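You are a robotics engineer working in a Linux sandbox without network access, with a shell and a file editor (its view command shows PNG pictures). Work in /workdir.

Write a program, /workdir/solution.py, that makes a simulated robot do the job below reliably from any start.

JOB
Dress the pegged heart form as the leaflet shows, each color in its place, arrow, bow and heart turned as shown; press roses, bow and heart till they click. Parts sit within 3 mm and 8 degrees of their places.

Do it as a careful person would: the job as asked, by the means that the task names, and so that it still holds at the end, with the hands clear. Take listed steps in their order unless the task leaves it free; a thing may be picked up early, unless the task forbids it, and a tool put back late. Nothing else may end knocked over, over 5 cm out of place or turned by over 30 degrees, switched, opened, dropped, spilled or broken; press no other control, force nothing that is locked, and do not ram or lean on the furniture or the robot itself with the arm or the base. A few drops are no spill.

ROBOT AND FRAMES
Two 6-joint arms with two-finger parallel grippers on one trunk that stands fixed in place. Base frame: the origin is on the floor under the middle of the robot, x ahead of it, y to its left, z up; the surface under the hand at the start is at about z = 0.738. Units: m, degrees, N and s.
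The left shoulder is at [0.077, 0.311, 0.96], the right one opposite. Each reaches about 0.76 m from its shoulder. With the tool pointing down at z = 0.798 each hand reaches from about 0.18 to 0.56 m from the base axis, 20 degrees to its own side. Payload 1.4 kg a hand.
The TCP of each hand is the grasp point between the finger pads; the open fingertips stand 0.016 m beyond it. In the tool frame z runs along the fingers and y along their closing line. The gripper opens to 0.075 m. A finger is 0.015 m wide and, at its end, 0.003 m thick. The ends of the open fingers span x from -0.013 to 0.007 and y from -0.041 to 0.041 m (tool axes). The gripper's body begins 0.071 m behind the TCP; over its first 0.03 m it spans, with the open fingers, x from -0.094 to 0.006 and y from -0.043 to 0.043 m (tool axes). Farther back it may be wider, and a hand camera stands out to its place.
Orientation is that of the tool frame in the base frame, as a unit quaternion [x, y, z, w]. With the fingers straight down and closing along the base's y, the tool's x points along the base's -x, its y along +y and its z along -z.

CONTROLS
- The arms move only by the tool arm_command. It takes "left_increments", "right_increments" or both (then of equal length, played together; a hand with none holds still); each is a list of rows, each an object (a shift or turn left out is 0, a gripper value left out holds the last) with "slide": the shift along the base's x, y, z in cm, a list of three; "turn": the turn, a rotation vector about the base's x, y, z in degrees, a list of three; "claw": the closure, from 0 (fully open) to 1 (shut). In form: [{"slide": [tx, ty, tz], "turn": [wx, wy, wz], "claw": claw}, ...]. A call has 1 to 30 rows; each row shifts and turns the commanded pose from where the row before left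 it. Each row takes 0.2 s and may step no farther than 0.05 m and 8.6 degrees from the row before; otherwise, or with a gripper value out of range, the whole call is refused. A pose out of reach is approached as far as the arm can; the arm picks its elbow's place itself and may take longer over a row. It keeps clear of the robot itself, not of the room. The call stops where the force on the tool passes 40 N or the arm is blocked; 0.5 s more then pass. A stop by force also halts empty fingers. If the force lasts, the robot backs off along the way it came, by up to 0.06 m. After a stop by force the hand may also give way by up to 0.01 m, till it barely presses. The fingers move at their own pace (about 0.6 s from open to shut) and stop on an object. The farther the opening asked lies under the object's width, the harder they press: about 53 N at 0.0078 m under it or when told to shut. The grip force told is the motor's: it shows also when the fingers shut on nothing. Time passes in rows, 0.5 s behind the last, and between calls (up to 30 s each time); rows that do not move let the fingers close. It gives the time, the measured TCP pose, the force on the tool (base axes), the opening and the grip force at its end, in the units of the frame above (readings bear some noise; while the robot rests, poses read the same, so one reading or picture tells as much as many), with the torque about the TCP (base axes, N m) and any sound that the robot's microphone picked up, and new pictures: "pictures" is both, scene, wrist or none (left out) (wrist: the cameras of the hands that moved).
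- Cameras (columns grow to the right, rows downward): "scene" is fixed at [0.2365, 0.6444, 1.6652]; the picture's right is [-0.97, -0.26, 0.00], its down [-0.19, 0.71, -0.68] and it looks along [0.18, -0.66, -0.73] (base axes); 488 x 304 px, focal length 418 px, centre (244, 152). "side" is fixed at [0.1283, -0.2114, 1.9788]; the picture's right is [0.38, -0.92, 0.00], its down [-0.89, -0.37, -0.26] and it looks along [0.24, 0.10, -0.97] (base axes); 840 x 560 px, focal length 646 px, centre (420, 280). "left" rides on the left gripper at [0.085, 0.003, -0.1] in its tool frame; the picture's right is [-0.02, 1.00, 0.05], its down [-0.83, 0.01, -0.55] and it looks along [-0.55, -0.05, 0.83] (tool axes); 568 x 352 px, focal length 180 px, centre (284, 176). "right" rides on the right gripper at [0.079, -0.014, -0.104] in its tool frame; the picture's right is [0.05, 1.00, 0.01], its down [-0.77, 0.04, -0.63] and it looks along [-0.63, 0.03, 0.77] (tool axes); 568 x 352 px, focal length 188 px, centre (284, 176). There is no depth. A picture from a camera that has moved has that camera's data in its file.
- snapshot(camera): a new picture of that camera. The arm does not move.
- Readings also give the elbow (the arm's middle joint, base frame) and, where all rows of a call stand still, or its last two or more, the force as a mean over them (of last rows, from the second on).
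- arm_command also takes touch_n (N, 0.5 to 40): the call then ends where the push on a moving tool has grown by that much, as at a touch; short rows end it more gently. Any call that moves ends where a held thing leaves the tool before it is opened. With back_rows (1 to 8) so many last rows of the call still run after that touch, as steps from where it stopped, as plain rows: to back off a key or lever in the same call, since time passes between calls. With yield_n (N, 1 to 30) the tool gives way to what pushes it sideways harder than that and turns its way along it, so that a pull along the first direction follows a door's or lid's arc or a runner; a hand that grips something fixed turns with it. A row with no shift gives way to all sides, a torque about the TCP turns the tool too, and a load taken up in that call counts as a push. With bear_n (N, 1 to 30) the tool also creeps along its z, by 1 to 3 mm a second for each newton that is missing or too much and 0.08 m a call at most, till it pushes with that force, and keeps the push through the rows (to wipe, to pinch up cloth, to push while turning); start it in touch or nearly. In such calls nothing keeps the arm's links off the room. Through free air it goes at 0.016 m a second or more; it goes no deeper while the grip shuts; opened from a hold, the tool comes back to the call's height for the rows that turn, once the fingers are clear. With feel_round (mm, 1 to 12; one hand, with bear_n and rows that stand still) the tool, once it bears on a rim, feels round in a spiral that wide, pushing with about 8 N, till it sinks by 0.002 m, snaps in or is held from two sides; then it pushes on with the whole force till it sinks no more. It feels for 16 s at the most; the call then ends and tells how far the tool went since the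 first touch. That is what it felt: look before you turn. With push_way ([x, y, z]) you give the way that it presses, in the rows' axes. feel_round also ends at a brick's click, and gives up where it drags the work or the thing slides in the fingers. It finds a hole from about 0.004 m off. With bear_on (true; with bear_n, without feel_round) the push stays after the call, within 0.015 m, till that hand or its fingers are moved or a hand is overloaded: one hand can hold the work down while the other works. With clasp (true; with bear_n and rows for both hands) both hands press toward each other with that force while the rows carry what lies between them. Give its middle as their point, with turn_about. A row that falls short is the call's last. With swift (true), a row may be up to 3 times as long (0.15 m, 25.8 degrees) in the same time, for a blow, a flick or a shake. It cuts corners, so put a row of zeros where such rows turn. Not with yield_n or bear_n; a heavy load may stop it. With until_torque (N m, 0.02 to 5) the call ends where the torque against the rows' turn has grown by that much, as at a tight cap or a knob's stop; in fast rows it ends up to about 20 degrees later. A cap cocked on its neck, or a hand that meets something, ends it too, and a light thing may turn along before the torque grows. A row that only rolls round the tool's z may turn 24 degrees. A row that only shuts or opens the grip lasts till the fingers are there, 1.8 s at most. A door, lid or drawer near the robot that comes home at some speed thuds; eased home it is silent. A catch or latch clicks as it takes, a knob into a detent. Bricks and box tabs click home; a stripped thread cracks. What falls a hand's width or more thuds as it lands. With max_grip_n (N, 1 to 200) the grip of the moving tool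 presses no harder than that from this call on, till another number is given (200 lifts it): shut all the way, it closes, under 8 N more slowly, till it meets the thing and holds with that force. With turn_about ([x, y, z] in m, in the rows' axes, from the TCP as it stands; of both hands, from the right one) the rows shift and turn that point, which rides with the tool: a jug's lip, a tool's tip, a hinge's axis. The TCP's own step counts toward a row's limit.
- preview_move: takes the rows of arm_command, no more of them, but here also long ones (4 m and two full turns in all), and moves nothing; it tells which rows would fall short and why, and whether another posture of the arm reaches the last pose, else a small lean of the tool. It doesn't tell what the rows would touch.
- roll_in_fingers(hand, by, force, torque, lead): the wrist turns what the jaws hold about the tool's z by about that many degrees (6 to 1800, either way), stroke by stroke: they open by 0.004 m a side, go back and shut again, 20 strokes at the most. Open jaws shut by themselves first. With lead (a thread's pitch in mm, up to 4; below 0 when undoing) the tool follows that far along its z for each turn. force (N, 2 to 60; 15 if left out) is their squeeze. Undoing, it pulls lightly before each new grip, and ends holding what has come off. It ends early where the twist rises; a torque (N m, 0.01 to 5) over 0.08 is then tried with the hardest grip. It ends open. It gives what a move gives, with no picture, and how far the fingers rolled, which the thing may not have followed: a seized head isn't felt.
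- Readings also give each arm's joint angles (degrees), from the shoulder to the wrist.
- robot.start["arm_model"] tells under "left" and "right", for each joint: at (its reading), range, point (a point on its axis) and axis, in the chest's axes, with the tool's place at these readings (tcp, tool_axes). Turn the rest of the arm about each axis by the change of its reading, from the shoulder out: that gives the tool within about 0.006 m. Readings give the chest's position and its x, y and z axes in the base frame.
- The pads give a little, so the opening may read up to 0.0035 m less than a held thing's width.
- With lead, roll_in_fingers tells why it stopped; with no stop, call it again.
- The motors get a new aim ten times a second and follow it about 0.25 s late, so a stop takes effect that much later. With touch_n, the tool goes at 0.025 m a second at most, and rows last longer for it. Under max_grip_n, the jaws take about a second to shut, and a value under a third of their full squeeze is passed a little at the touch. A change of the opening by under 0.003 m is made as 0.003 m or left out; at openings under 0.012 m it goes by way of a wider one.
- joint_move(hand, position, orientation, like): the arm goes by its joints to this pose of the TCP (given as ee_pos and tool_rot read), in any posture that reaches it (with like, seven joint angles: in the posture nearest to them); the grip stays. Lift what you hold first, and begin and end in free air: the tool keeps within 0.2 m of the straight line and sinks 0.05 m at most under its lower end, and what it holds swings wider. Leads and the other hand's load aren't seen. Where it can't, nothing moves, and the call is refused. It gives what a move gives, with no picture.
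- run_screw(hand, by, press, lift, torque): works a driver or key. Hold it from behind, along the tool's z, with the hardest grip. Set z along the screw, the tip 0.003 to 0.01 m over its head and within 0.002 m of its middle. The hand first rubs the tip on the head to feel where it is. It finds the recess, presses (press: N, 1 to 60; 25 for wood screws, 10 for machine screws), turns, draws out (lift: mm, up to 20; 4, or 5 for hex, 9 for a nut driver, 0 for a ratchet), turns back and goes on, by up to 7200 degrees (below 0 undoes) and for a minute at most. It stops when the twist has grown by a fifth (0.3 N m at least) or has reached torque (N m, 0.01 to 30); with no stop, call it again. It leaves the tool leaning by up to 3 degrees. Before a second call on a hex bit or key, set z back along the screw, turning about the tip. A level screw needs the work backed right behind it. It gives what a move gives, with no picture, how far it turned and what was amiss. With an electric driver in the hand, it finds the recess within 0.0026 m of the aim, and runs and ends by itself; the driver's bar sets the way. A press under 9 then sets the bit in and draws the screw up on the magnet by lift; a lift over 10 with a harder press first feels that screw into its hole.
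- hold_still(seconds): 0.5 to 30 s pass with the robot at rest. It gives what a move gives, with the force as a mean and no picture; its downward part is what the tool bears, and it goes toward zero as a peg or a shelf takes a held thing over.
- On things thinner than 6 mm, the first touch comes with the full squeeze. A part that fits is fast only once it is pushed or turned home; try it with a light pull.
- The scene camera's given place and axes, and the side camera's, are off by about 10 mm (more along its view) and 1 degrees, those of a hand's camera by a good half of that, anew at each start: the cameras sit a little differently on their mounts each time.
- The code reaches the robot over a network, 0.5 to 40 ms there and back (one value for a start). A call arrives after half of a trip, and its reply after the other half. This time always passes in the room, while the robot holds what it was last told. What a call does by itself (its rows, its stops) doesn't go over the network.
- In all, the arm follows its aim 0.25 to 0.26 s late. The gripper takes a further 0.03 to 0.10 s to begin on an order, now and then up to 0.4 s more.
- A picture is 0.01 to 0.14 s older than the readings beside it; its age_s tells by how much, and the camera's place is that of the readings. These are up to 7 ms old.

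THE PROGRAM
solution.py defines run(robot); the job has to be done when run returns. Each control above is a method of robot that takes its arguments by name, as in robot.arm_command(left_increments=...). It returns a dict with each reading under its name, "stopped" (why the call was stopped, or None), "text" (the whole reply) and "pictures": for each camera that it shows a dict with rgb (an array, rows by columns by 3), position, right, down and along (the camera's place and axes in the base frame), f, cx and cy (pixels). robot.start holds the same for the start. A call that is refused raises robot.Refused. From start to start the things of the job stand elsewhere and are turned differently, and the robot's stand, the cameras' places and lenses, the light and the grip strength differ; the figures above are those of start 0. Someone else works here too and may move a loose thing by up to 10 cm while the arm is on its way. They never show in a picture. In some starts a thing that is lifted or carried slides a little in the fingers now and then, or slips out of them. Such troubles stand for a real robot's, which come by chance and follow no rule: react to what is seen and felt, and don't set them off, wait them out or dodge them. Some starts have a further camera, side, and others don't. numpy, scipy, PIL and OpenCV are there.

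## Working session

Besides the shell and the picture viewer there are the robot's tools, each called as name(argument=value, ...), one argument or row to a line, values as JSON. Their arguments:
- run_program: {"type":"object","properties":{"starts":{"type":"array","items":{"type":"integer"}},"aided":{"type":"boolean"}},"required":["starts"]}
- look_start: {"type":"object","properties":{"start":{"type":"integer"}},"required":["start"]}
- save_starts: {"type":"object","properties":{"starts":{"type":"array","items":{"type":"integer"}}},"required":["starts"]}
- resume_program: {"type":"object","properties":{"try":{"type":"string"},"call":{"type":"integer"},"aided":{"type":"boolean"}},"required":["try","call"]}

Start 0 reads:
t: 0.0
left_ee_pos: [0.261, 0.4606, 0.9628]
left_tool_rot: [-0.004, 1.0, -0.001, -0.01]
left_ft_force: [0.0, -0.2, -0.7]
left_torque: [-0.02, 0.0, 0.0]
left_gripper_width: 0.0751
left_finger_force: 0.0
left_joint angles: [-33.0, 5.6, 0.0, 102.8, 72.5, 90.5, -32.5]
left_elbow: [0.0978, 0.325, 1.2229]
right_ee_pos: [0.292, -0.1598, 1.0116]
right_tool_rot: [-0.003, 1.0, 0.004, -0.003]
right_ft_force: [0.9, 0.1, -0.9]
right_torque: [0.02, 0.03, 0.03]
right_gripper_width: 0.0751
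right_finger_force: 0.0
right_joint angles: [26.7, 8.6, 0.0, 88.2, 83.3, 89.4, 26.4]
right_elbow: [0.113, -0.273, 1.2208]
chest position: [0.0, 0.0, 0.96]
chest axes: [[1.0, 0.0001, 0.0], [-0.0001, 1.0, 0.0], [0.0, 0.0, 1.0]]
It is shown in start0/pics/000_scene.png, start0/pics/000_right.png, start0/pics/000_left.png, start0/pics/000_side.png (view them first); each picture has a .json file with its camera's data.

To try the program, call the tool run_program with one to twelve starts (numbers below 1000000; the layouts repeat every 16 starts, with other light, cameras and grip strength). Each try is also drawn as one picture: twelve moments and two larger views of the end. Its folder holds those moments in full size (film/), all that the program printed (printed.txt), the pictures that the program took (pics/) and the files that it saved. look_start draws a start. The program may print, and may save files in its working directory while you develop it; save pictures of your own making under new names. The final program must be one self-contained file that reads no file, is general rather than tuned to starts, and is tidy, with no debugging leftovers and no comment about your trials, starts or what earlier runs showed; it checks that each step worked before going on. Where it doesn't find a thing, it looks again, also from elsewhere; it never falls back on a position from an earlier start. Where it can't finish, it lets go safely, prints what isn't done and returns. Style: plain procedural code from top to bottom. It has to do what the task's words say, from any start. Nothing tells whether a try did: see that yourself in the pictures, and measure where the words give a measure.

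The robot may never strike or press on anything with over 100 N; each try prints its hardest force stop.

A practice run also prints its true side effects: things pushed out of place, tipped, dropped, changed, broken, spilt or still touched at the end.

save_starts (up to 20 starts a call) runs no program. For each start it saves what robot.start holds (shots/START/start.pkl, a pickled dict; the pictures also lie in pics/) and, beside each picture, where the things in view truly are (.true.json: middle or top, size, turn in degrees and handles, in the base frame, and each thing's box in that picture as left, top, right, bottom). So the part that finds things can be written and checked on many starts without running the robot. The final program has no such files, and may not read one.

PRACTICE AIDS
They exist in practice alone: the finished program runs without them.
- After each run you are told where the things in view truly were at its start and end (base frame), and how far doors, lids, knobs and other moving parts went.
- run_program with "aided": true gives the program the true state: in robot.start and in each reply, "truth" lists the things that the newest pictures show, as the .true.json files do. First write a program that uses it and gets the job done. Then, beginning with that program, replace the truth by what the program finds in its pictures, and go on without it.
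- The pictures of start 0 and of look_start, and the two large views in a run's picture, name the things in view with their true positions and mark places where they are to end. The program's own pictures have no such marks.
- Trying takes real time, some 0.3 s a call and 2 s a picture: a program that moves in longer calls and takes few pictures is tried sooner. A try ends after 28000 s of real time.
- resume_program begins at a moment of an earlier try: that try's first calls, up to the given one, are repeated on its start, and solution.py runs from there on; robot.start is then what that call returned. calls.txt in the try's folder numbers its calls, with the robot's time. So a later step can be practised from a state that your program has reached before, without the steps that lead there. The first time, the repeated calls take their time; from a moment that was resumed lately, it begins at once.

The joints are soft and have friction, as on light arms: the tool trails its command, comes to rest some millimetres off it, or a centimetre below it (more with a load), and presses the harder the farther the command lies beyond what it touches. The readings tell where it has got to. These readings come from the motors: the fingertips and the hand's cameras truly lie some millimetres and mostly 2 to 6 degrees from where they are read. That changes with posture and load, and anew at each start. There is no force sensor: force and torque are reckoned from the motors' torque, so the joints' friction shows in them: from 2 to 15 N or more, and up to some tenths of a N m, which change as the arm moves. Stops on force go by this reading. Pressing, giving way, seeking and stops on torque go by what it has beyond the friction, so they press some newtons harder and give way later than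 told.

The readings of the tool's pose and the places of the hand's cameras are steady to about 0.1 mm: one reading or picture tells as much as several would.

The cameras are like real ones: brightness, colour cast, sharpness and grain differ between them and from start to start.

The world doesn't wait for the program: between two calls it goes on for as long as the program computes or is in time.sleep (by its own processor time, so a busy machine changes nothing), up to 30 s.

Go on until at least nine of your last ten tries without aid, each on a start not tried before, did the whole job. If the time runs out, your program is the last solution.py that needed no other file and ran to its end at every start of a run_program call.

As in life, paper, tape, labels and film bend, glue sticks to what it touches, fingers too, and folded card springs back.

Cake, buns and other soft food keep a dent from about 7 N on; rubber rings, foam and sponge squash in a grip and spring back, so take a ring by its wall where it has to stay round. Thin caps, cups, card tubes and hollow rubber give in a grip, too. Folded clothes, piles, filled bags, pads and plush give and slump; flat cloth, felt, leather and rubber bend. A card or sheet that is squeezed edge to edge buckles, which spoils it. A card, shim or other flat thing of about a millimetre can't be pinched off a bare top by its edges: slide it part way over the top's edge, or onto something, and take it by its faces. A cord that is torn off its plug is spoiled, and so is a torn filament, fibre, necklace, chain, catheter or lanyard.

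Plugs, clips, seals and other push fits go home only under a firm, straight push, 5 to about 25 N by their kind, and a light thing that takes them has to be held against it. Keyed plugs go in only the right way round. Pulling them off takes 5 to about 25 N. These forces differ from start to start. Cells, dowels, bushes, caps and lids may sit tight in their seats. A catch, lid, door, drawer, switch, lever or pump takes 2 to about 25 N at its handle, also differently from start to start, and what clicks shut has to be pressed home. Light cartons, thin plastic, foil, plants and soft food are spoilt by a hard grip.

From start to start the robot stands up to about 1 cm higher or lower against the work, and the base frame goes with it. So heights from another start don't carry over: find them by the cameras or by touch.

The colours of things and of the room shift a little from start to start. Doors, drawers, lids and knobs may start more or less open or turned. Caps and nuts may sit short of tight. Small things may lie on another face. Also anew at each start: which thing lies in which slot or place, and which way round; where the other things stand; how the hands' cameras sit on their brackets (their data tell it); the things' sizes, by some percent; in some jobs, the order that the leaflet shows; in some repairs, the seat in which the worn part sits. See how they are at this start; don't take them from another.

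```bash
cd /workdir; ls -laR . | head -50; for f in start0/pics/*.json; do echo $f; cat $f; echo; done; nproc; free -g
```

```text
.:
total 16
drwxr-xr-x  4 agent agent 4096 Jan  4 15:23 .
drwxr-xr-x 22 root  root  4096 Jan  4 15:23 ..
drwxr-xr-x  2 agent agent 4096 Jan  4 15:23 pics
drwxr-xr-x  3 agent agent 4096 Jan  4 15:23 start0

./pics:
total 8
drwxr-xr-x 2 agent agent 4096 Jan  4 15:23 .
drwxr-xr-x 4 agent agent 4096 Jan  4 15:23 ..

./start0:
total 12
drwxr-xr-x 3 agent agent 4096 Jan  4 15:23 .
drwxr-xr-x 4 agent agent 4096 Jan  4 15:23 ..
drwxr-xr-x 2 agent agent 4096 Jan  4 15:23 pics

./start0/pics:
total 1472
drwxr-xr-x 2 agent agent   4096 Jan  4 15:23 .
drwxr-xr-x 3 agent agent   4096 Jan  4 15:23 ..
-rw-r--r-- 1 agent agent    197 Jan  1  1970 000_left.json
-rw-r--r-- 1 agent agent 237872 Jan  1  1970 000_left.png
-rw-r--r-- 1 agent agent    199 Jan  1  1970 000_right.json
-rw-r--r-- 1 agent agent 324098 Jan  1  1970 000_right.png
-rw-r--r-- 1 agent agent    199 Jan  1  1970 000_scene.json
-rw-r--r-- 1 agent agent 233505 Jan  1  1970 000_scene.png
-rw-r--r-- 1 agent agent    199 Jan  1  1970 000_side.json
-rw-r--r-- 1 agent agent 672790 Jan  1  1970 000_side.png
start0/pics/000_left.json
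{"position": [0.1779, 0.4639, 1.065], "right": [0.0124, 0.9985, -0.0532], "down": [0.843, 0.0182, 0.5376], "along": [0.5377, -0.0515, -0.8416], "f": 180.3, "cx": 284.0, "cy": 176.0, "age_s": 0.024}
start0/pics/000_right.json
{"position": [0.2138, -0.1751, 1.1147], "right": [-0.0561, 0.9984, 0.0008], "down": [0.7775, 0.0432, 0.6274], "along": [0.6264, 0.0358, -0.7787], "f": 188.1, "cx": 284.0, "cy": 176.0, "age_s": 0.045}
start0/pics/000_scene.json
{"position": [0.2365, 0.6444, 1.6652], "right": [-0.9661, -0.2582, 0.0], "down": [-0.1892, 0.7081, -0.6803], "along": [0.1757, -0.6573, -0.7329], "f": 417.6, "cx": 244.0, "cy": 152.0, "age_s": 0.034}
start0/pics/000_side.json
{"position": [0.1283, -0.2114, 1.9788], "right": [0.3809, -0.9246, 0.0], "down": [-0.8924, -0.3676, -0.2619], "along": [0.2422, 0.0998, -0.9651], "f": 646.4, "cx": 420.0, "cy": 280.0, "age_s": 0.023}
2
               total        used        free      shared  buff/cache   available
Mem:               3           0           3           0           0           3
Swap:              0           0           0
```

View /workdir/start0/pics/000_scene.png

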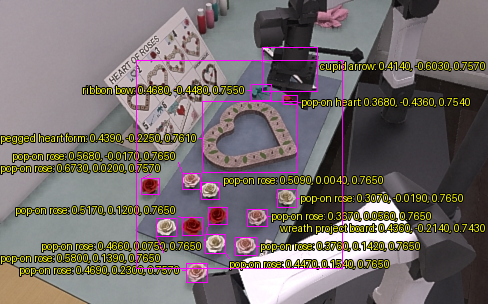

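View /workdir/start0/pics/000_side.png

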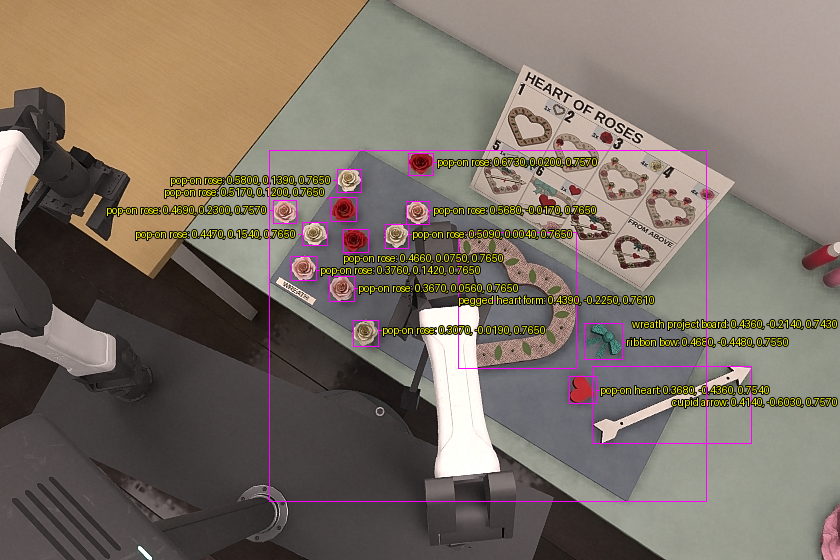

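View /workdir/start0/pics/000_left.png

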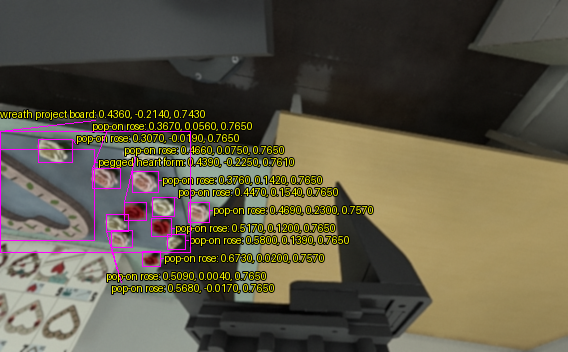

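View /workdir/start0/pics/000_right.png

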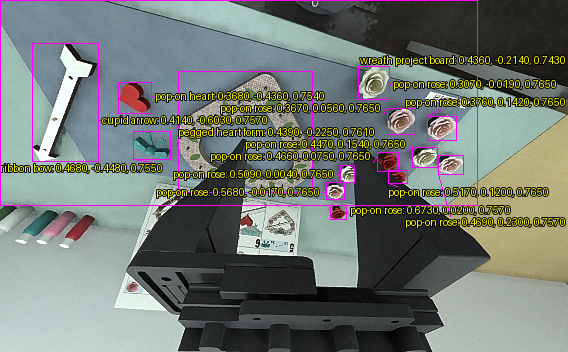

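save_starts(
  starts=[0,1,2,3,4,5,6,7,8,9,10,11,12,13,14,15],
)

```text
shots/0: start.pkl, pics/000_scene.true.json, pics/000_right.true.json, pics/000_left.true.json, pics/000_side.true.json
shots/1: start.pkl, pics/000_scene.true.json, pics/000_right.true.json, pics/000_left.true.json, pics/000_side.true.json
shots/2: start.pkl, pics/000_scene.true.json, pics/000_right.true.json, pics/000_left.true.json, pics/000_side.true.json
shots/3: start.pkl, pics/000_scene.true.json, pics/000_right.true.json, pics/000_left.true.json, pics/000_side.true.json
shots/4: start.pkl, pics/000_scene.true.json, pics/000_right.true.json, pics/000_left.true.json, pics/000_side.true.json
shots/5: start.pkl, pics/000_scene.true.json, pics/000_right.true.json, pics/000_left.true.json, pics/000_side.true.json
shots/6: start.pkl, pics/000_scene.true.json, pics/000_right.true.json, pics/000_left.true.json, pics/000_side.true.json
shots/7: start.pkl, pics/000_scene.true.json, pics/000_right.true.json, pics/000_left.true.json, pics/000_side.true.json
shots/8: start.pkl, pics/000_scene.true.json, pics/000_right.true.json, pics/000_left.true.json, pics/000_side.true.json
shots/9: start.pkl, pics/000_scene.true.json, pics/000_right.true.json, pics/000_left.true.json, pics/000_side.true.json
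shots/10: start.pkl, pics/000_scene.true.json, pics/000_right.true.json, pics/000_left.true.json, pics/000_side.true.json
shots/11: start.pkl, pics/000_scene.true.json, pics/000_right.true.json, pics/000_left.true.json, pics/000_side.true.json
shots/12: start.pkl, pics/000_scene.true.json, pics/000_right.true.json, pics/000_left.true.json, pics/000_side.true.json
shots/13: start.pkl, pics/000_scene.true.json, pics/000_right.true.json, pics/000_left.true.json, pics/000_side.true.json
shots/14: start.pkl, pics/000_scene.true.json, pics/000_right.true.json, pics/000_left.true.json, pics/000_side.true.json
shots/15: start.pkl, pics/000_scene.true.json, pics/000_right.true.json, pics/000_left.true.json, pics/000_side.true.json
```

```bash
cd /workdir; ls -R shots/0 pics; python3 -c "
import pickle,json
s=pickle.load(open('shots/0/start.pkl','rb'))
for k,v in s.items():
    if k!='pictures': print(k,':',v)
for k,v in s['pictures'].items(): print(k,{a:(b if a!='rgb' else b.shape) for a,b in v.items()})
"; cat shots/0/pics/000_side.true.json; python3 --version; python3 -c "import cv2,scipy,numpy;print(cv2.__version__,scipy.__version__,numpy.__version__)"; pip list 2>/dev/null
```

```text
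pics:

shots/0:
pics
start.pkl

shots/0/pics:
000_left.json
000_left.png
000_left.true.json
000_right.json
000_right.png
000_right.true.json
000_scene.json
000_scene.png
000_scene.true.json
000_side.json
000_side.png
000_side.true.json
stopped : None
text : t: 0.0
left_ee_pos: [0.261, 0.4606, 0.9628]
left_tool_rot: [-0.004, 1.0, -0.001, -0.01]
left_ft_force: [0.0, -0.2, -0.7]
left_torque: [-0.02, 0.0, 0.0]
left_gripper_width: 0.0751
left_finger_force: 0.0
left_joint angles: [-33.0, 5.6, 0.0, 102.8, 72.5, 90.5, -32.5]
left_elbow: [0.0978, 0.325, 1.2229]
right_ee_pos: [0.292, -0.1598, 1.0116]
right_tool_rot: [-0.003, 1.0, 0.004, -0.003]
right_ft_force: [0.9, 0.1, -0.9]
right_torque: [0.02, 0.03, 0.03]
right_gripper_width: 0.0751
right_finger_force: 0.0
right_joint angles: [26.7, 8.6, 0.0, 88.2, 83.3, 89.4, 26.4]
right_elbow: [0.113, -0.273, 1.2208]
chest position: [0.0, 0.0, 0.96]
chest axes: [[1.0, 0.0001, 0.0], [-0.0001, 1.0, 0.0], [0.0, 0.0, 1.0]]
t : 0.0
left_ee_pos : [0.261, 0.4606, 0.9628]
left_tool_rot : [-0.004, 1.0, -0.001, -0.01]
left_ft_force : [0.0, -0.2, -0.7]
left_torque : [-0.02, 0.0, 0.0]
left_gripper_width : 0.0751
left_finger_force : 0.0
left_joint angles : [-33.0, 5.6, 0.0, 102.8, 72.5, 90.5, -32.5]
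left_elbow : [0.0978, 0.325, 1.2229]
right_ee_pos : [0.292, -0.1598, 1.0116]
right_tool_rot : [-0.003, 1.0, 0.004, -0.003]
right_ft_force : [0.9, 0.1, -0.9]
right_torque : [0.02, 0.03, 0.03]
right_gripper_width : 0.0751
right_finger_force : 0.0
right_joint angles : [26.7, 8.6, 0.0, 88.2, 83.3, 89.4, 26.4]
right_elbow : [0.113, -0.273, 1.2208]
chest position : [0.0, 0.0, 0.96]
chest axes : [[1.0, 0.0001, 0.0], [-0.0001, 1.0, 0.0], [0.0, 0.0, 1.0]]
arm_model : {'left': {'at': [-33.0, 5.59, 0.0, 102.85, 72.54, 90.55, -32.47], 'range': [[-148.0, 173.0], [-88.0, 118.0], [0.0, 0.0], [2.0, 175.0], [-88.0, 88.0], [2.0, 178.0], [-118.0, 118.0]], 'point': [[0.06, 0.3, -0.0409], [0.0768, 0.3109, 0.0], [0.0768, 0.3109, 0.0], [0.0984, 0.3249, 0.2627], [0.3092, 0.4618, 0.2422], [0.3412, 0.4827, 0.1675], [0.3074, 0.4611, 0.1329]], 'axis': [[0.0, 0.0, -1.0], [-0.5447, 0.8386, 0.0], [0.0, 0.0, 0.0], [-0.5447, 0.8386, 0.0], [-0.5447, 0.8386, 0.0], [0.8385, 0.5446, -0.0171], [0.0195, 0.0013, 0.9998]], 'slides': [False, False, False, False, False, False, False], 'tcp': [0.2609, 0.4605, 0.0028], 'tool_axes': [[-0.9998, -0.0091, 0.0196], [-0.0092, 1.0, -0.0011], [-0.0195, -0.0013, -0.9998]]}, 'right': {'at': [26.66, 8.64, 0.0, 88.18, 83.33, 89.4, 26.36], 'range': [[-148.0, 173.0], [-88.0, 118.0], [0.0, 0.0], [2.0, 175.0], [-88.0, 88.0], [2.0, 178.0], [-118.0, 118.0]], 'point': [[0.06, -0.3, -0.0409], [0.0779, -0.291, 0.0], [0.0779, -0.291, 0.0], [0.1133, -0.2732, 0.261], [0.3371, -0.1609, 0.2915], [0.3722, -0.1432, 0.2174], [0.3367, -0.1607, 0.1822]], 'axis': [[0.0, 0.0, 1.0], [-0.4487, 0.8937, 0.0], [0.0, 0.0, 0.0], [-0.4487, 0.8937, 0.0], [-0.4487, 0.8937, 0.0], [-0.8937, -0.4487, 0.0027], [-0.0071, 0.0081, -0.9999]], 'slides': [False, False, False, False, False, False, False], 'tcp': [0.2918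, -0.1598, 0.0515], 'tool_axes': [[-1.0, -0.0053, 0.007], [-0.0053, 1.0, 0.0082], [-0.0071, 0.0081, -0.9999]]}}
scene {'position': array([0.2365, 0.6444, 1.6652]), 'right': array([-0.9661, -0.2582,  0.    ]), 'down': array([-0.1892,  0.7081, -0.6803]), 'along': array([ 0.1757, -0.6573, -0.7329]), 'f': 417.6, 'cx': 244.0, 'cy': 152.0, 'age_s': 0.034, 'rgb': (304, 488, 3)}
right {'position': array([ 0.2138, -0.1751,  1.1147]), 'right': array([-5.610e-02,  9.984e-01,  8.000e-04]), 'down': array([0.7775, 0.0432, 0.6274]), 'along': array([ 0.6264,  0.0358, -0.7787]), 'f': 188.1, 'cx': 284.0, 'cy': 176.0, 'age_s': 0.045, 'rgb': (352, 568, 3)}
left {'position': array([0.1779, 0.4639, 1.065 ]), 'right': array([ 0.0124,  0.9985, -0.0532]), 'down': array([0.843 , 0.0182, 0.5376]), 'along': array([ 0.5377, -0.0515, -0.8416]), 'f': 180.3, 'cx': 284.0, 'cy': 176.0, 'age_s': 0.024, 'rgb': (352, 568, 3)}
side {'position': array([ 0.1283, -0.2114,  1.9788]), 'right': array([ 0.3809, -0.9246,  0.    ]), 'down': array([-0.8924, -0.3676, -0.2619]), 'along': array([ 0.2422,  0.0998, -0.9651]), 'f': 646.4, 'cx': 420.0, 'cy': 280.0, 'age_s': 0.023, 'rgb': (560, 840, 3)}
{"time_s": 0.0, "things": [{"name": "pegged heart form", "centre": [0.439, -0.225, 0.761], "size": [0.295, 0.274, 0.029], "yaw": -104.0, "tilt": 0, "foot_top_z": [0.747, 0.775], "box": [458, 232, 576, 368]}, {"name": "cupid arrow", "centre": [0.414, -0.603, 0.757], "size": [0.322, 0.04, 0.02], "yaw": -45.0, "tilt": 0, "foot_top_z": [0.747, 0.767], "box": [592, 366, 751, 443]}, {"name": "pop-on rose", "centre": [0.673, 0.02, 0.757], "size": [0.043, 0.043, 0.037], "yaw": -16.0, "tilt": 0, "foot_top_z": [0.738, 0.775], "box": [408, 153, 433, 175]}, {"name": "pop-on rose", "centre": [0.517, 0.12, 0.765], "size": [0.043, 0.043, 0.037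], "yaw": 49.0, "tilt": 0, "foot_top_z": [0.747, 0.783], "box": [331, 197, 356, 221]}, {"name": "pop-on rose", "centre": [0.466, 0.075, 0.765], "size": [0.043, 0.043, 0.037], "yaw": -39.0, "tilt": 0, "foot_top_z": [0.747, 0.783], "box": [343, 229, 368, 252]}, {"name": "pop-on rose", "centre": [0.307, -0.019, 0.765], "size": [0.043, 0.043, 0.037], "yaw": 101.0, "tilt": 0, "foot_top_z": [0.747, 0.783], "box": [353, 320, 378, 346]}, {"name": "pop-on rose", "centre": [0.58, 0.139, 0.765], "size": [0.043, 0.043, 0.037], "yaw": 92.0, "tilt": 0, "foot_top_z": [0.747, 0.783], "box": [337, 169, 361, 192]}, {"name": "pop-on rose", "centre": [0.509, 0.004, 0.765], "size": [0.043, 0.043, 0.037], "yaw": 112.0, "tilt": 0, "foot_top_z": [0.747, 0.783], "box": [385, 224, 408, 248]}, {"name": "pop-on rose", "centre": [0.447, 0.154, 0.765], "size": [0.043, 0.043, 0.037], "yaw": -172.0, "tilt": 0, "foot_top_z": [0.747, 0.783], "box": [302, 222, 327, 245]}, {"name": "pop-on rose", "centre": [0.367, 0.056, 0.765], "size": [0.043, 0.043, 0.037], "yaw": -142.0, "tilt": 0, "foot_top_z": [0.747, 0.783], "box": [329, 276, 354, 301]}, {"name": "pop-on rose", "centre": [0.469, 0.23, 0.757], "size": [0.043, 0.043, 0.037], "yaw": -117.0, "tilt": 0, "foot_top_z": [0.738, 0.775], "box": [273, 200, 296, 223]}, {"name": "pop-on rose", "centre": [0.568, -0.017, 0.765], "size": [0.043, 0.043, 0.037], "yaw": -125.0, "tilt": 0, "foot_top_z": [0.747, 0.783], "box": [406, 201, 429, 224]}, {"name": "pop-on rose", "centre": [0.376, 0.142, 0.765], "size": [0.043, 0.043, 0.037], "yaw": -144.0, "tilt": 0, "foot_top_z": [0.747, 0.783], "box": [291, 256, 316, 280]}, {"name": "ribbon bow", "centre": [0.468, -0.448, 0.755], "size": [0.066, 0.053, 0.021], "yaw": -119.0, "tilt": 0, "foot_top_z": [0.74, 0.769], "box": [584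, 323, 622, 359]}, {"name": "pop-on heart", "centre": [0.368, -0.436, 0.754], "size": [0.046, 0.046, 0.014], "yaw": 29.0, "tilt": 0, "foot_top_z": [0.747, 0.761], "box": [569, 376, 596, 403]}, {"name": "wreath project board", "centre": [0.436, -0.214, 0.743], "size": [0.791, 0.336, 0.008], "yaw": -99.0, "tilt": 0, "foot_top_z": [0.738, 0.747], "box": [269, 150, 706, 501]}]}Python 3.13.15
4.12.0 1.16.1 2.3.5
```

```bash
cd /workdir; mkdir -p v; cat > mont.py <<'E'
import pickle,numpy as np,cv2,sys
from PIL import Image
def load(i): return pickle.load(open(f'shots/{i}/start.pkl','rb'))
if __name__=='__main__':
    for g in range(4):
        ims=[]
        for i in range(g*4,g*4+4):
            s=load(i); print(i,{k:(v['rgb'].shape,v['f']) for k,v in s['pictures'].items()})
            ims.append(cv2.resize(s['pictures']['side']['rgb'],(840,560)))
        Image.fromarray(np.vstack([np.hstack(ims[:2]),np.hstack(ims[2:])])).save(f'v/side{g}.png')
E
python3 mont.py
```

```text
0 {'scene': ((304, 488, 3), 417.6), 'right': ((352, 568, 3), 188.1), 'left': ((352, 568, 3), 180.3), 'side': ((560, 840, 3), 646.4)}
1 {'scene': ((304, 488, 3), 304.7), 'right': ((352, 568, 3), 173.1), 'left': ((352, 568, 3), 163.5), 'side': ((560, 840, 3), 734.7)}
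2 {'scene': ((304, 488, 3), 325.2), 'right': ((352, 568, 3), 198.1), 'left': ((352, 568, 3), 178.8), 'side': ((560, 840, 3), 632.8)}
3 {'scene': ((304, 488, 3), 284.9), 'right': ((352, 568, 3), 188.7), 'left': ((352, 568, 3), 177.0), 'side': ((560, 840, 3), 769.3)}
4 {'scene': ((304, 488, 3), 362.3), 'right': ((352, 568, 3), 168.3), 'left': ((352, 568, 3), 163.0), 'side': ((560, 840, 3), 769.3)}
5 {'scene': ((304, 488, 3), 349.6), 'right': ((352, 568, 3), 167.4), 'left': ((352, 568, 3), 162.1), 'side': ((560, 840, 3), 769.3)}
6 {'scene': ((304, 488, 3), 390.0), 'right': ((352, 568, 3), 185.1), 'left': ((352, 568, 3), 166.8), 'side': ((560, 840, 3), 769.3)}
7 {'scene': ((304, 488, 3), 291.4), 'right': ((352, 568, 3), 199.3), 'left': ((352, 568, 3), 193.0), 'side': ((560, 840, 3), 769.3)}
8 {'scene': ((304, 488, 3), 400.8), 'right': ((352, 568, 3), 165.1), 'left': ((352, 568, 3), 187.7), 'side': ((560, 840, 3), 769.3)}
9 {'scene': ((304, 488, 3), 361.7), 'right': ((352, 568, 3), 171.8), 'left': ((352, 568, 3), 190.4), 'side': ((560, 840, 3), 697.2)}
10 {'scene': ((304, 488, 3), 305.5), 'right': ((352, 568, 3), 164.4), 'left': ((352, 568, 3), 194.4), 'side': ((560, 840, 3), 745.0)}
11 {'scene': ((304, 488, 3), 330.2), 'right': ((352, 568, 3), 177.5), 'left': ((352, 568, 3), 172.3), 'side': ((560, 840, 3), 769.3)}
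12 {'scene': ((304, 488, 3), 417.6), 'right': ((352, 568, 3), 194.3), 'left': ((352, 568, 3), 171.8), 'side': ((560, 840, 3), 769.3)}
13 {'scene': ((304, 488, 3), 417.6), 'right': ((352, 568, 3), 171.2), 'left': ((352, 568, 3), 159.3), 'side': ((560, 840, 3), 769.3)}
14 {'scene': ((304, 488, 3), 320.6), 'right': ((352, 568, 3), 188.7), 'left': ((352, 568, 3), 172.7), 'side': ((560, 840, 3), 492.9)}
15 {'scene': ((304, 488, 3), 262.9), 'right': ((352, 568, 3), 172.1), 'left': ((352, 568, 3), 162.6), 'side': ((560, 840, 3), 769.3)}
```

View /workdir/v/side0.png

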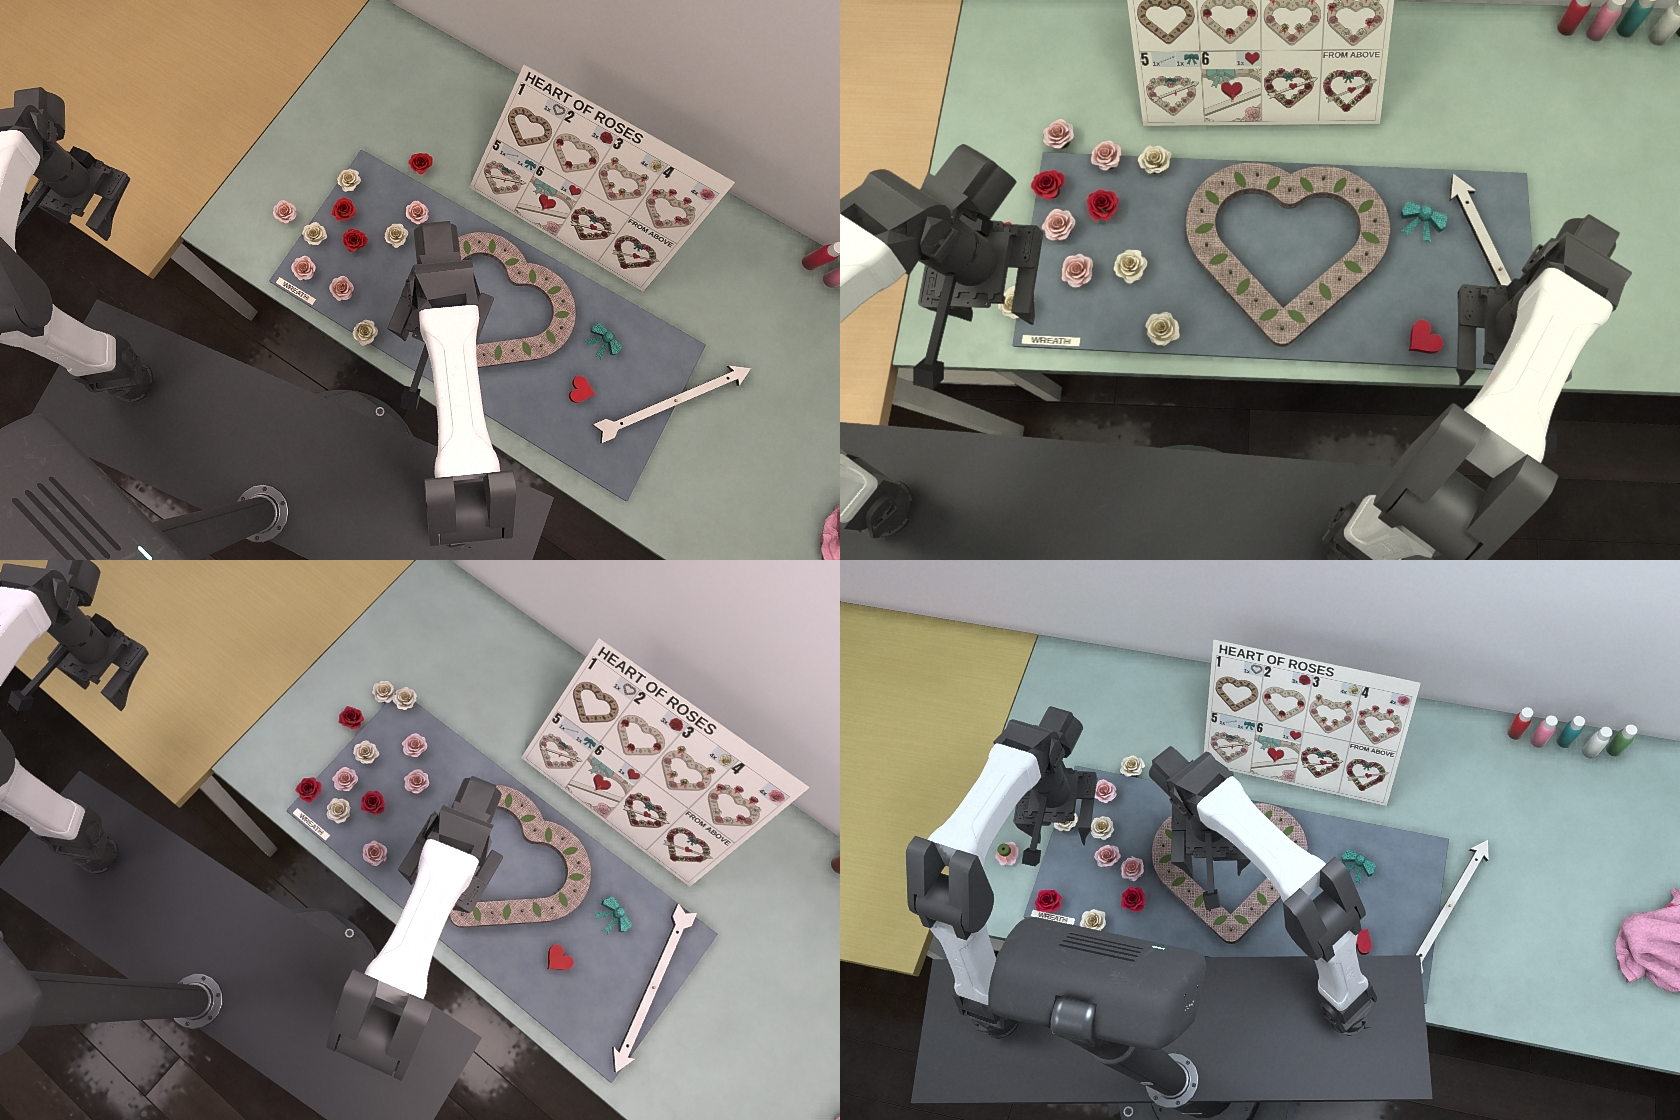

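View /workdir/v/side1.png

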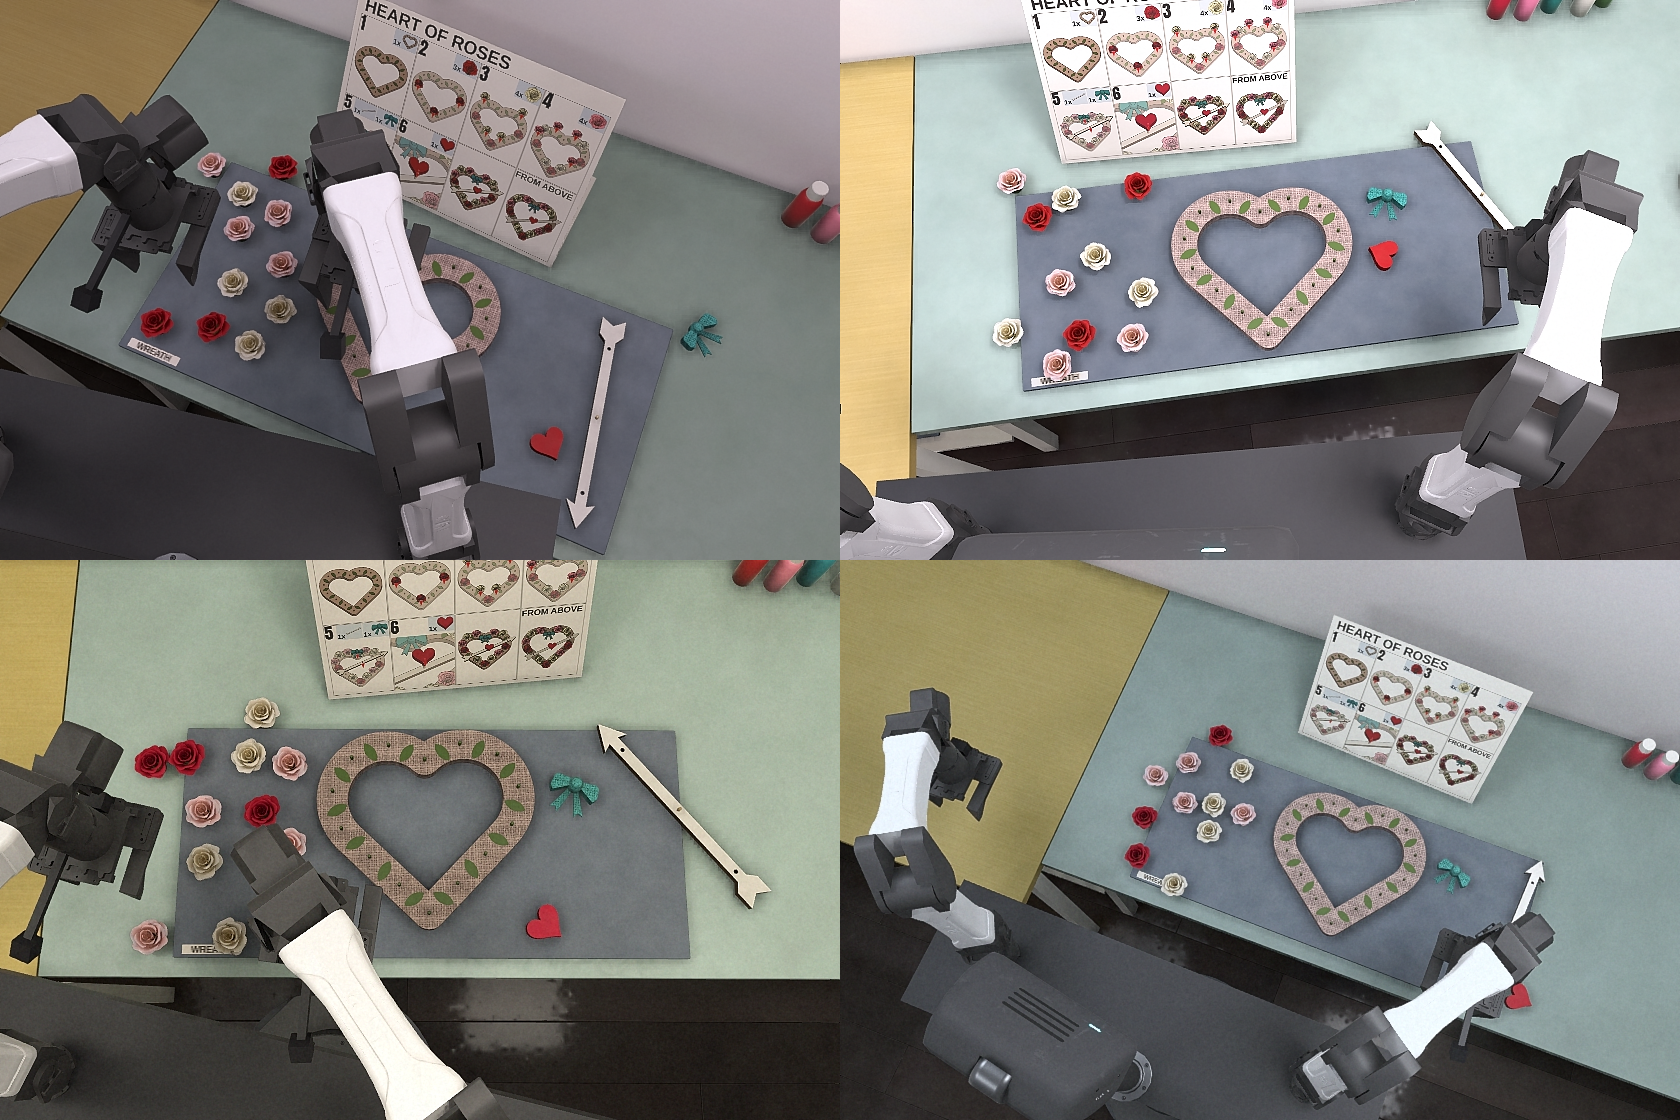

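View /workdir/v/side2.png

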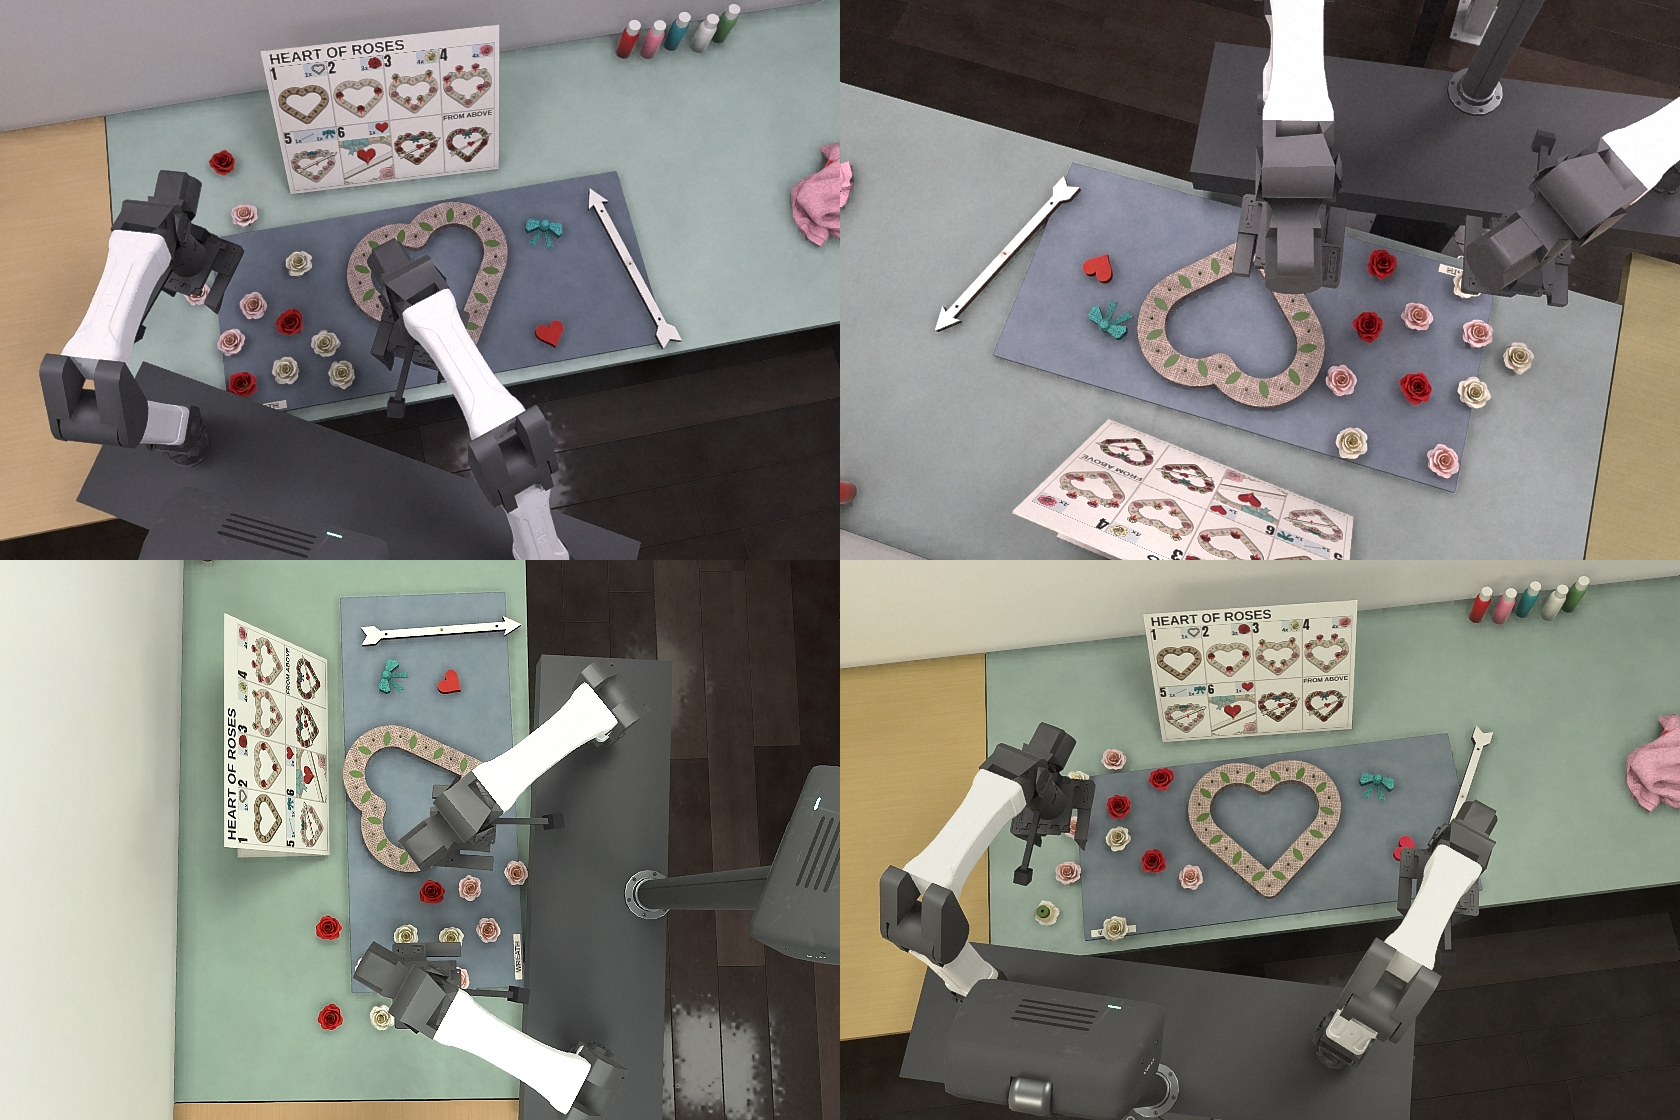

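View /workdir/v/side3.png

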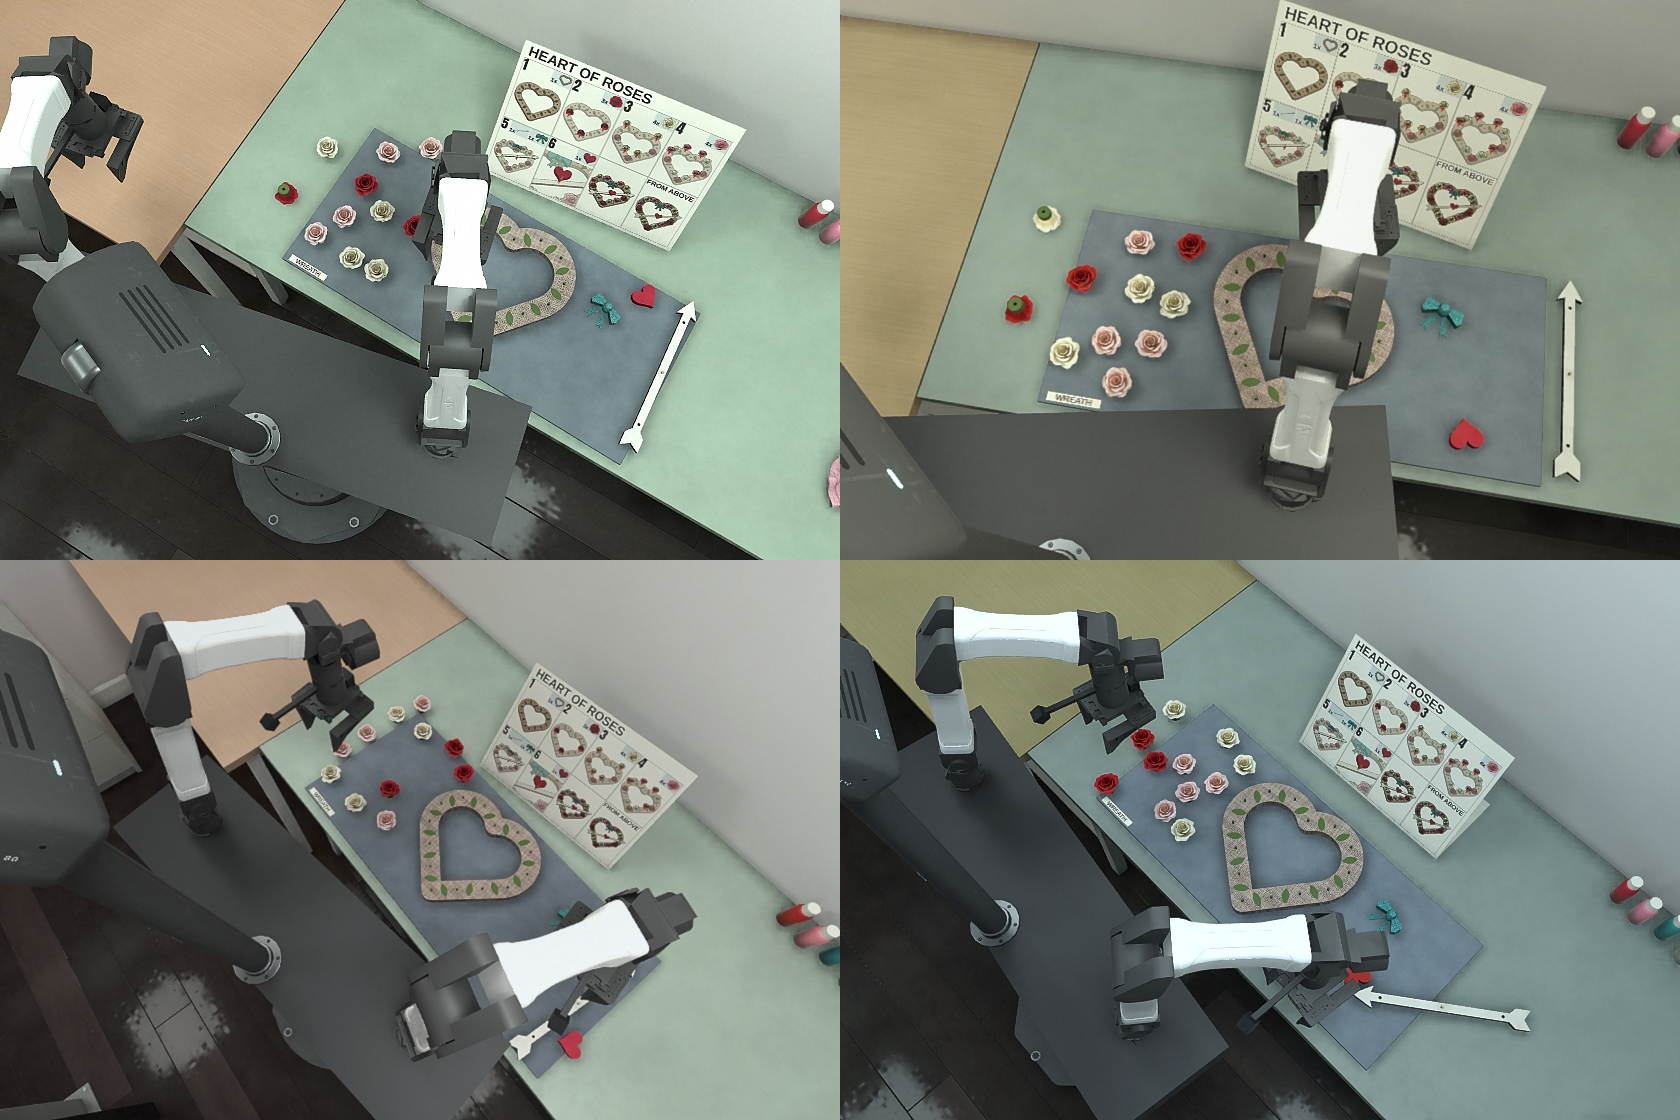

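```bash
cd /workdir; cat > tr.py <<'E'
import json,glob,sys
def truth(i):
    out=[]
    for f in glob.glob(f'shots/{i}/pics/*.true.json'):
        for t in json.load(open(f))['things']:
            t.pop('box',None)
            if t not in out: out.append(t)
    return out
if __name__=='__main__':
  for i in map(int,sys.argv[1:]):
    T=truth(i)
    r=[t for t in T if 'rose' in t['name']]
    print('==',i,len(r),'roses',r[0]['size'],'x',min(t['centre'][0] for t in r),max(t['centre'][0] for t in r),'y',min(t['centre'][1] for t in r),max(t['centre'][1] for t in r),'tilts',[t['tilt'] for t in r if t['tilt']])
    print('   ',' | '.join(f"{t['name'].split()[-1]} {t['centre']} {t['yaw']} {t['tilt'] or ''}" for t in T if 'rose' not in t['name']))
E
python3 tr.py $(seq 0 15)
```

```text
== 0 11 roses [0.043, 0.043, 0.037] x 0.307 0.673 y -0.019 0.23 tilts []
    form [0.439, -0.225, 0.761] -104.0  | arrow [0.414, -0.603, 0.757] -45.0  | bow [0.468, -0.448, 0.755] -119.0  | heart [0.368, -0.436, 0.754] 29.0  | board [0.436, -0.214, 0.743] -99.0 
== 1 11 roses [0.047, 0.047, 0.04] x 0.344 0.663 y -0.011 0.254 tilts []
    form [0.487, -0.19, 0.764] -89.0  | arrow [0.484, -0.525, 0.759] 24.0  | bow [0.558, -0.409, 0.757] -108.0  | heart [0.362, -0.411, 0.756] -115.0  | board [0.484, -0.179, 0.744] -88.0 
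== 2 11 roses [0.045, 0.045, 0.038] x 0.34 0.644 y -0.094 0.107 tilts []
    form [0.451, -0.314, 0.763] -99.0  | arrow [0.409, -0.663, 0.758] -176.0  | bow [0.485, -0.543, 0.756] -117.0  | heart [0.36, -0.495, 0.755] -82.0  | board [0.445, -0.308, 0.743] -97.0 
== 3 11 roses [0.045, 0.045, 0.039] x 0.252 0.591 y 0.097 0.36 tilts [180]
    form [0.357, -0.09, 0.764] -89.0  | arrow [0.283, -0.518, 0.758] -34.0 6 | bow [0.365, -0.347, 0.757] -123.0  | heart [0.217, -0.338, 0.757] 79.0  | board [0.35, -0.109, 0.745] -103.0 
== 4 11 roses [0.042, 0.042, 0.036] x 0.295 0.606 y 0.008 0.196 tilts []
    form [0.383, -0.168, 0.759] -99.0  | arrow [0.306, -0.48, 0.754] 177.0  | bow [0.478, -0.625, 0.744] -32.0  | heart [0.257, -0.421, 0.752] -30.0  | board [0.365, -0.172, 0.74] -100.0 
== 5 11 roses [0.043, 0.043, 0.037] x 0.326 0.656 y 0.073 0.289 tilts []
    form [0.467, -0.124, 0.762] -91.0  | arrow [0.568, -0.507, 0.758] -151.0  | bow [0.568, -0.347, 0.756] -107.0  | heart [0.472, -0.325, 0.755] 176.0 
== 6 11 roses [0.048, 0.048, 0.041] x 0.252 0.62 y 0.099 0.335 tilts []
    form [0.503, -0.092, 0.757] -75.0  | arrow [0.619, -0.456, 0.752] 53.0  | bow [0.608, -0.3, 0.75] -97.0  | heart [0.406, -0.295, 0.749] -1.0  | board [0.49, -0.103, 0.737] -77.0 
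== 7 11 roses [0.045, 0.045, 0.039] x 0.316 0.654 y 0.005 0.208 tilts []
    form [0.48, -0.227, 0.761] -83.0  | arrow [0.471, -0.582, 0.757] -5.0  | bow [0.541, -0.439, 0.757] -110.0  | heart [0.363, -0.632, 0.745] 13.0  | board [0.473, -0.216, 0.742] -90.0 
== 8 11 roses [0.045, 0.045, 0.039] x 0.191 0.586 y 0.12 0.499 tilts []
    form [0.491, 0.018, 0.767] -46.0  | arrow [0.651, -0.314, 0.763] 42.0  | bow [0.661, -0.145, 0.761] -80.0  | heart [0.473, -0.213, 0.76] -28.0  | board [0.483, 0.021, 0.748] -60.0 
== 9 11 roses [0.044, 0.044, 0.038] x 0.237 0.535 y -0.155 0.118 tilts []
    form [0.347, -0.33, 0.754] -99.0  | arrow [0.304, -0.731, 0.746] -29.0 4 | bow [0.388, -0.537, 0.748] -118.0  | heart [0.306, -0.573, 0.747] -85.0  | board [0.348, -0.312, 0.735] -98.0 
== 10 11 roses [0.043, 0.043, 0.037] x 0.182 0.537 y -0.031 0.262 tilts []
    form [0.374, -0.182, 0.758] -67.0  | arrow [0.349, -0.509, 0.754] -173.0  | bow [0.441, -0.411, 0.752] -105.0  | heart [0.326, -0.404, 0.751] -98.0  | board [0.355, -0.192, 0.739] -85.0 
== 11 11 roses [0.045, 0.045, 0.038] x 0.231 0.582 y 0.003 0.276 tilts [180]
    form [0.472, -0.129, 0.766] -80.0  | arrow [0.588, -0.518, 0.762] 165.0 5 | bow [0.592, -0.347, 0.76] -96.0  | heart [0.466, -0.412, 0.758] 4.0  | board [0.471, -0.146, 0.747] -76.0 
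== 12 11 roses [0.043, 0.043, 0.036] x 0.332 0.619 y -0.123 0.154 tilts [180]
    form [0.391, -0.303, 0.755] -97.0  | arrow [0.324, -0.658, 0.75] -9.0  | bow [0.401, -0.525, 0.749] -123.0  | heart [0.462, -0.593, 0.748] -16.0  | board [0.384, -0.297, 0.736] -103.0 
== 13 11 roses [0.043, 0.043, 0.037] x 0.229 0.523 y -0.153 0.121 tilts [180, 180]
    form [0.301, -0.311, 0.759] -119.0  | arrow [0.231, -0.739, 0.746] -11.0  | bow [0.327, -0.554, 0.753] -121.0  | heart [0.139, -0.563, 0.752] 116.0  | board [0.303, -0.326, 0.74] -101.0 
== 14 11 roses [0.043, 0.043, 0.037] x 0.327 0.645 y 0.013 0.281 tilts []
    form [0.41, -0.126, 0.761] -90.0  | arrow [0.322, -0.494, 0.757] -14.0  | bow [0.431, -0.386, 0.755] -118.0  | heart [0.251, -0.53, 0.754] -127.0  | board [0.396, -0.147, 0.742] -98.0 
== 15 11 roses [0.045, 0.045, 0.038] x 0.282 0.547 y -0.018 0.232 tilts []
    form [0.471, -0.181, 0.772] -75.0  | arrow [0.527, -0.602, 0.767] 135.0 3 | bow [0.558, -0.412, 0.766] -103.0  | heart [0.436, -0.46, 0.765] -171.0  | board [0.464, -0.2, 0.753] -83.0 
```

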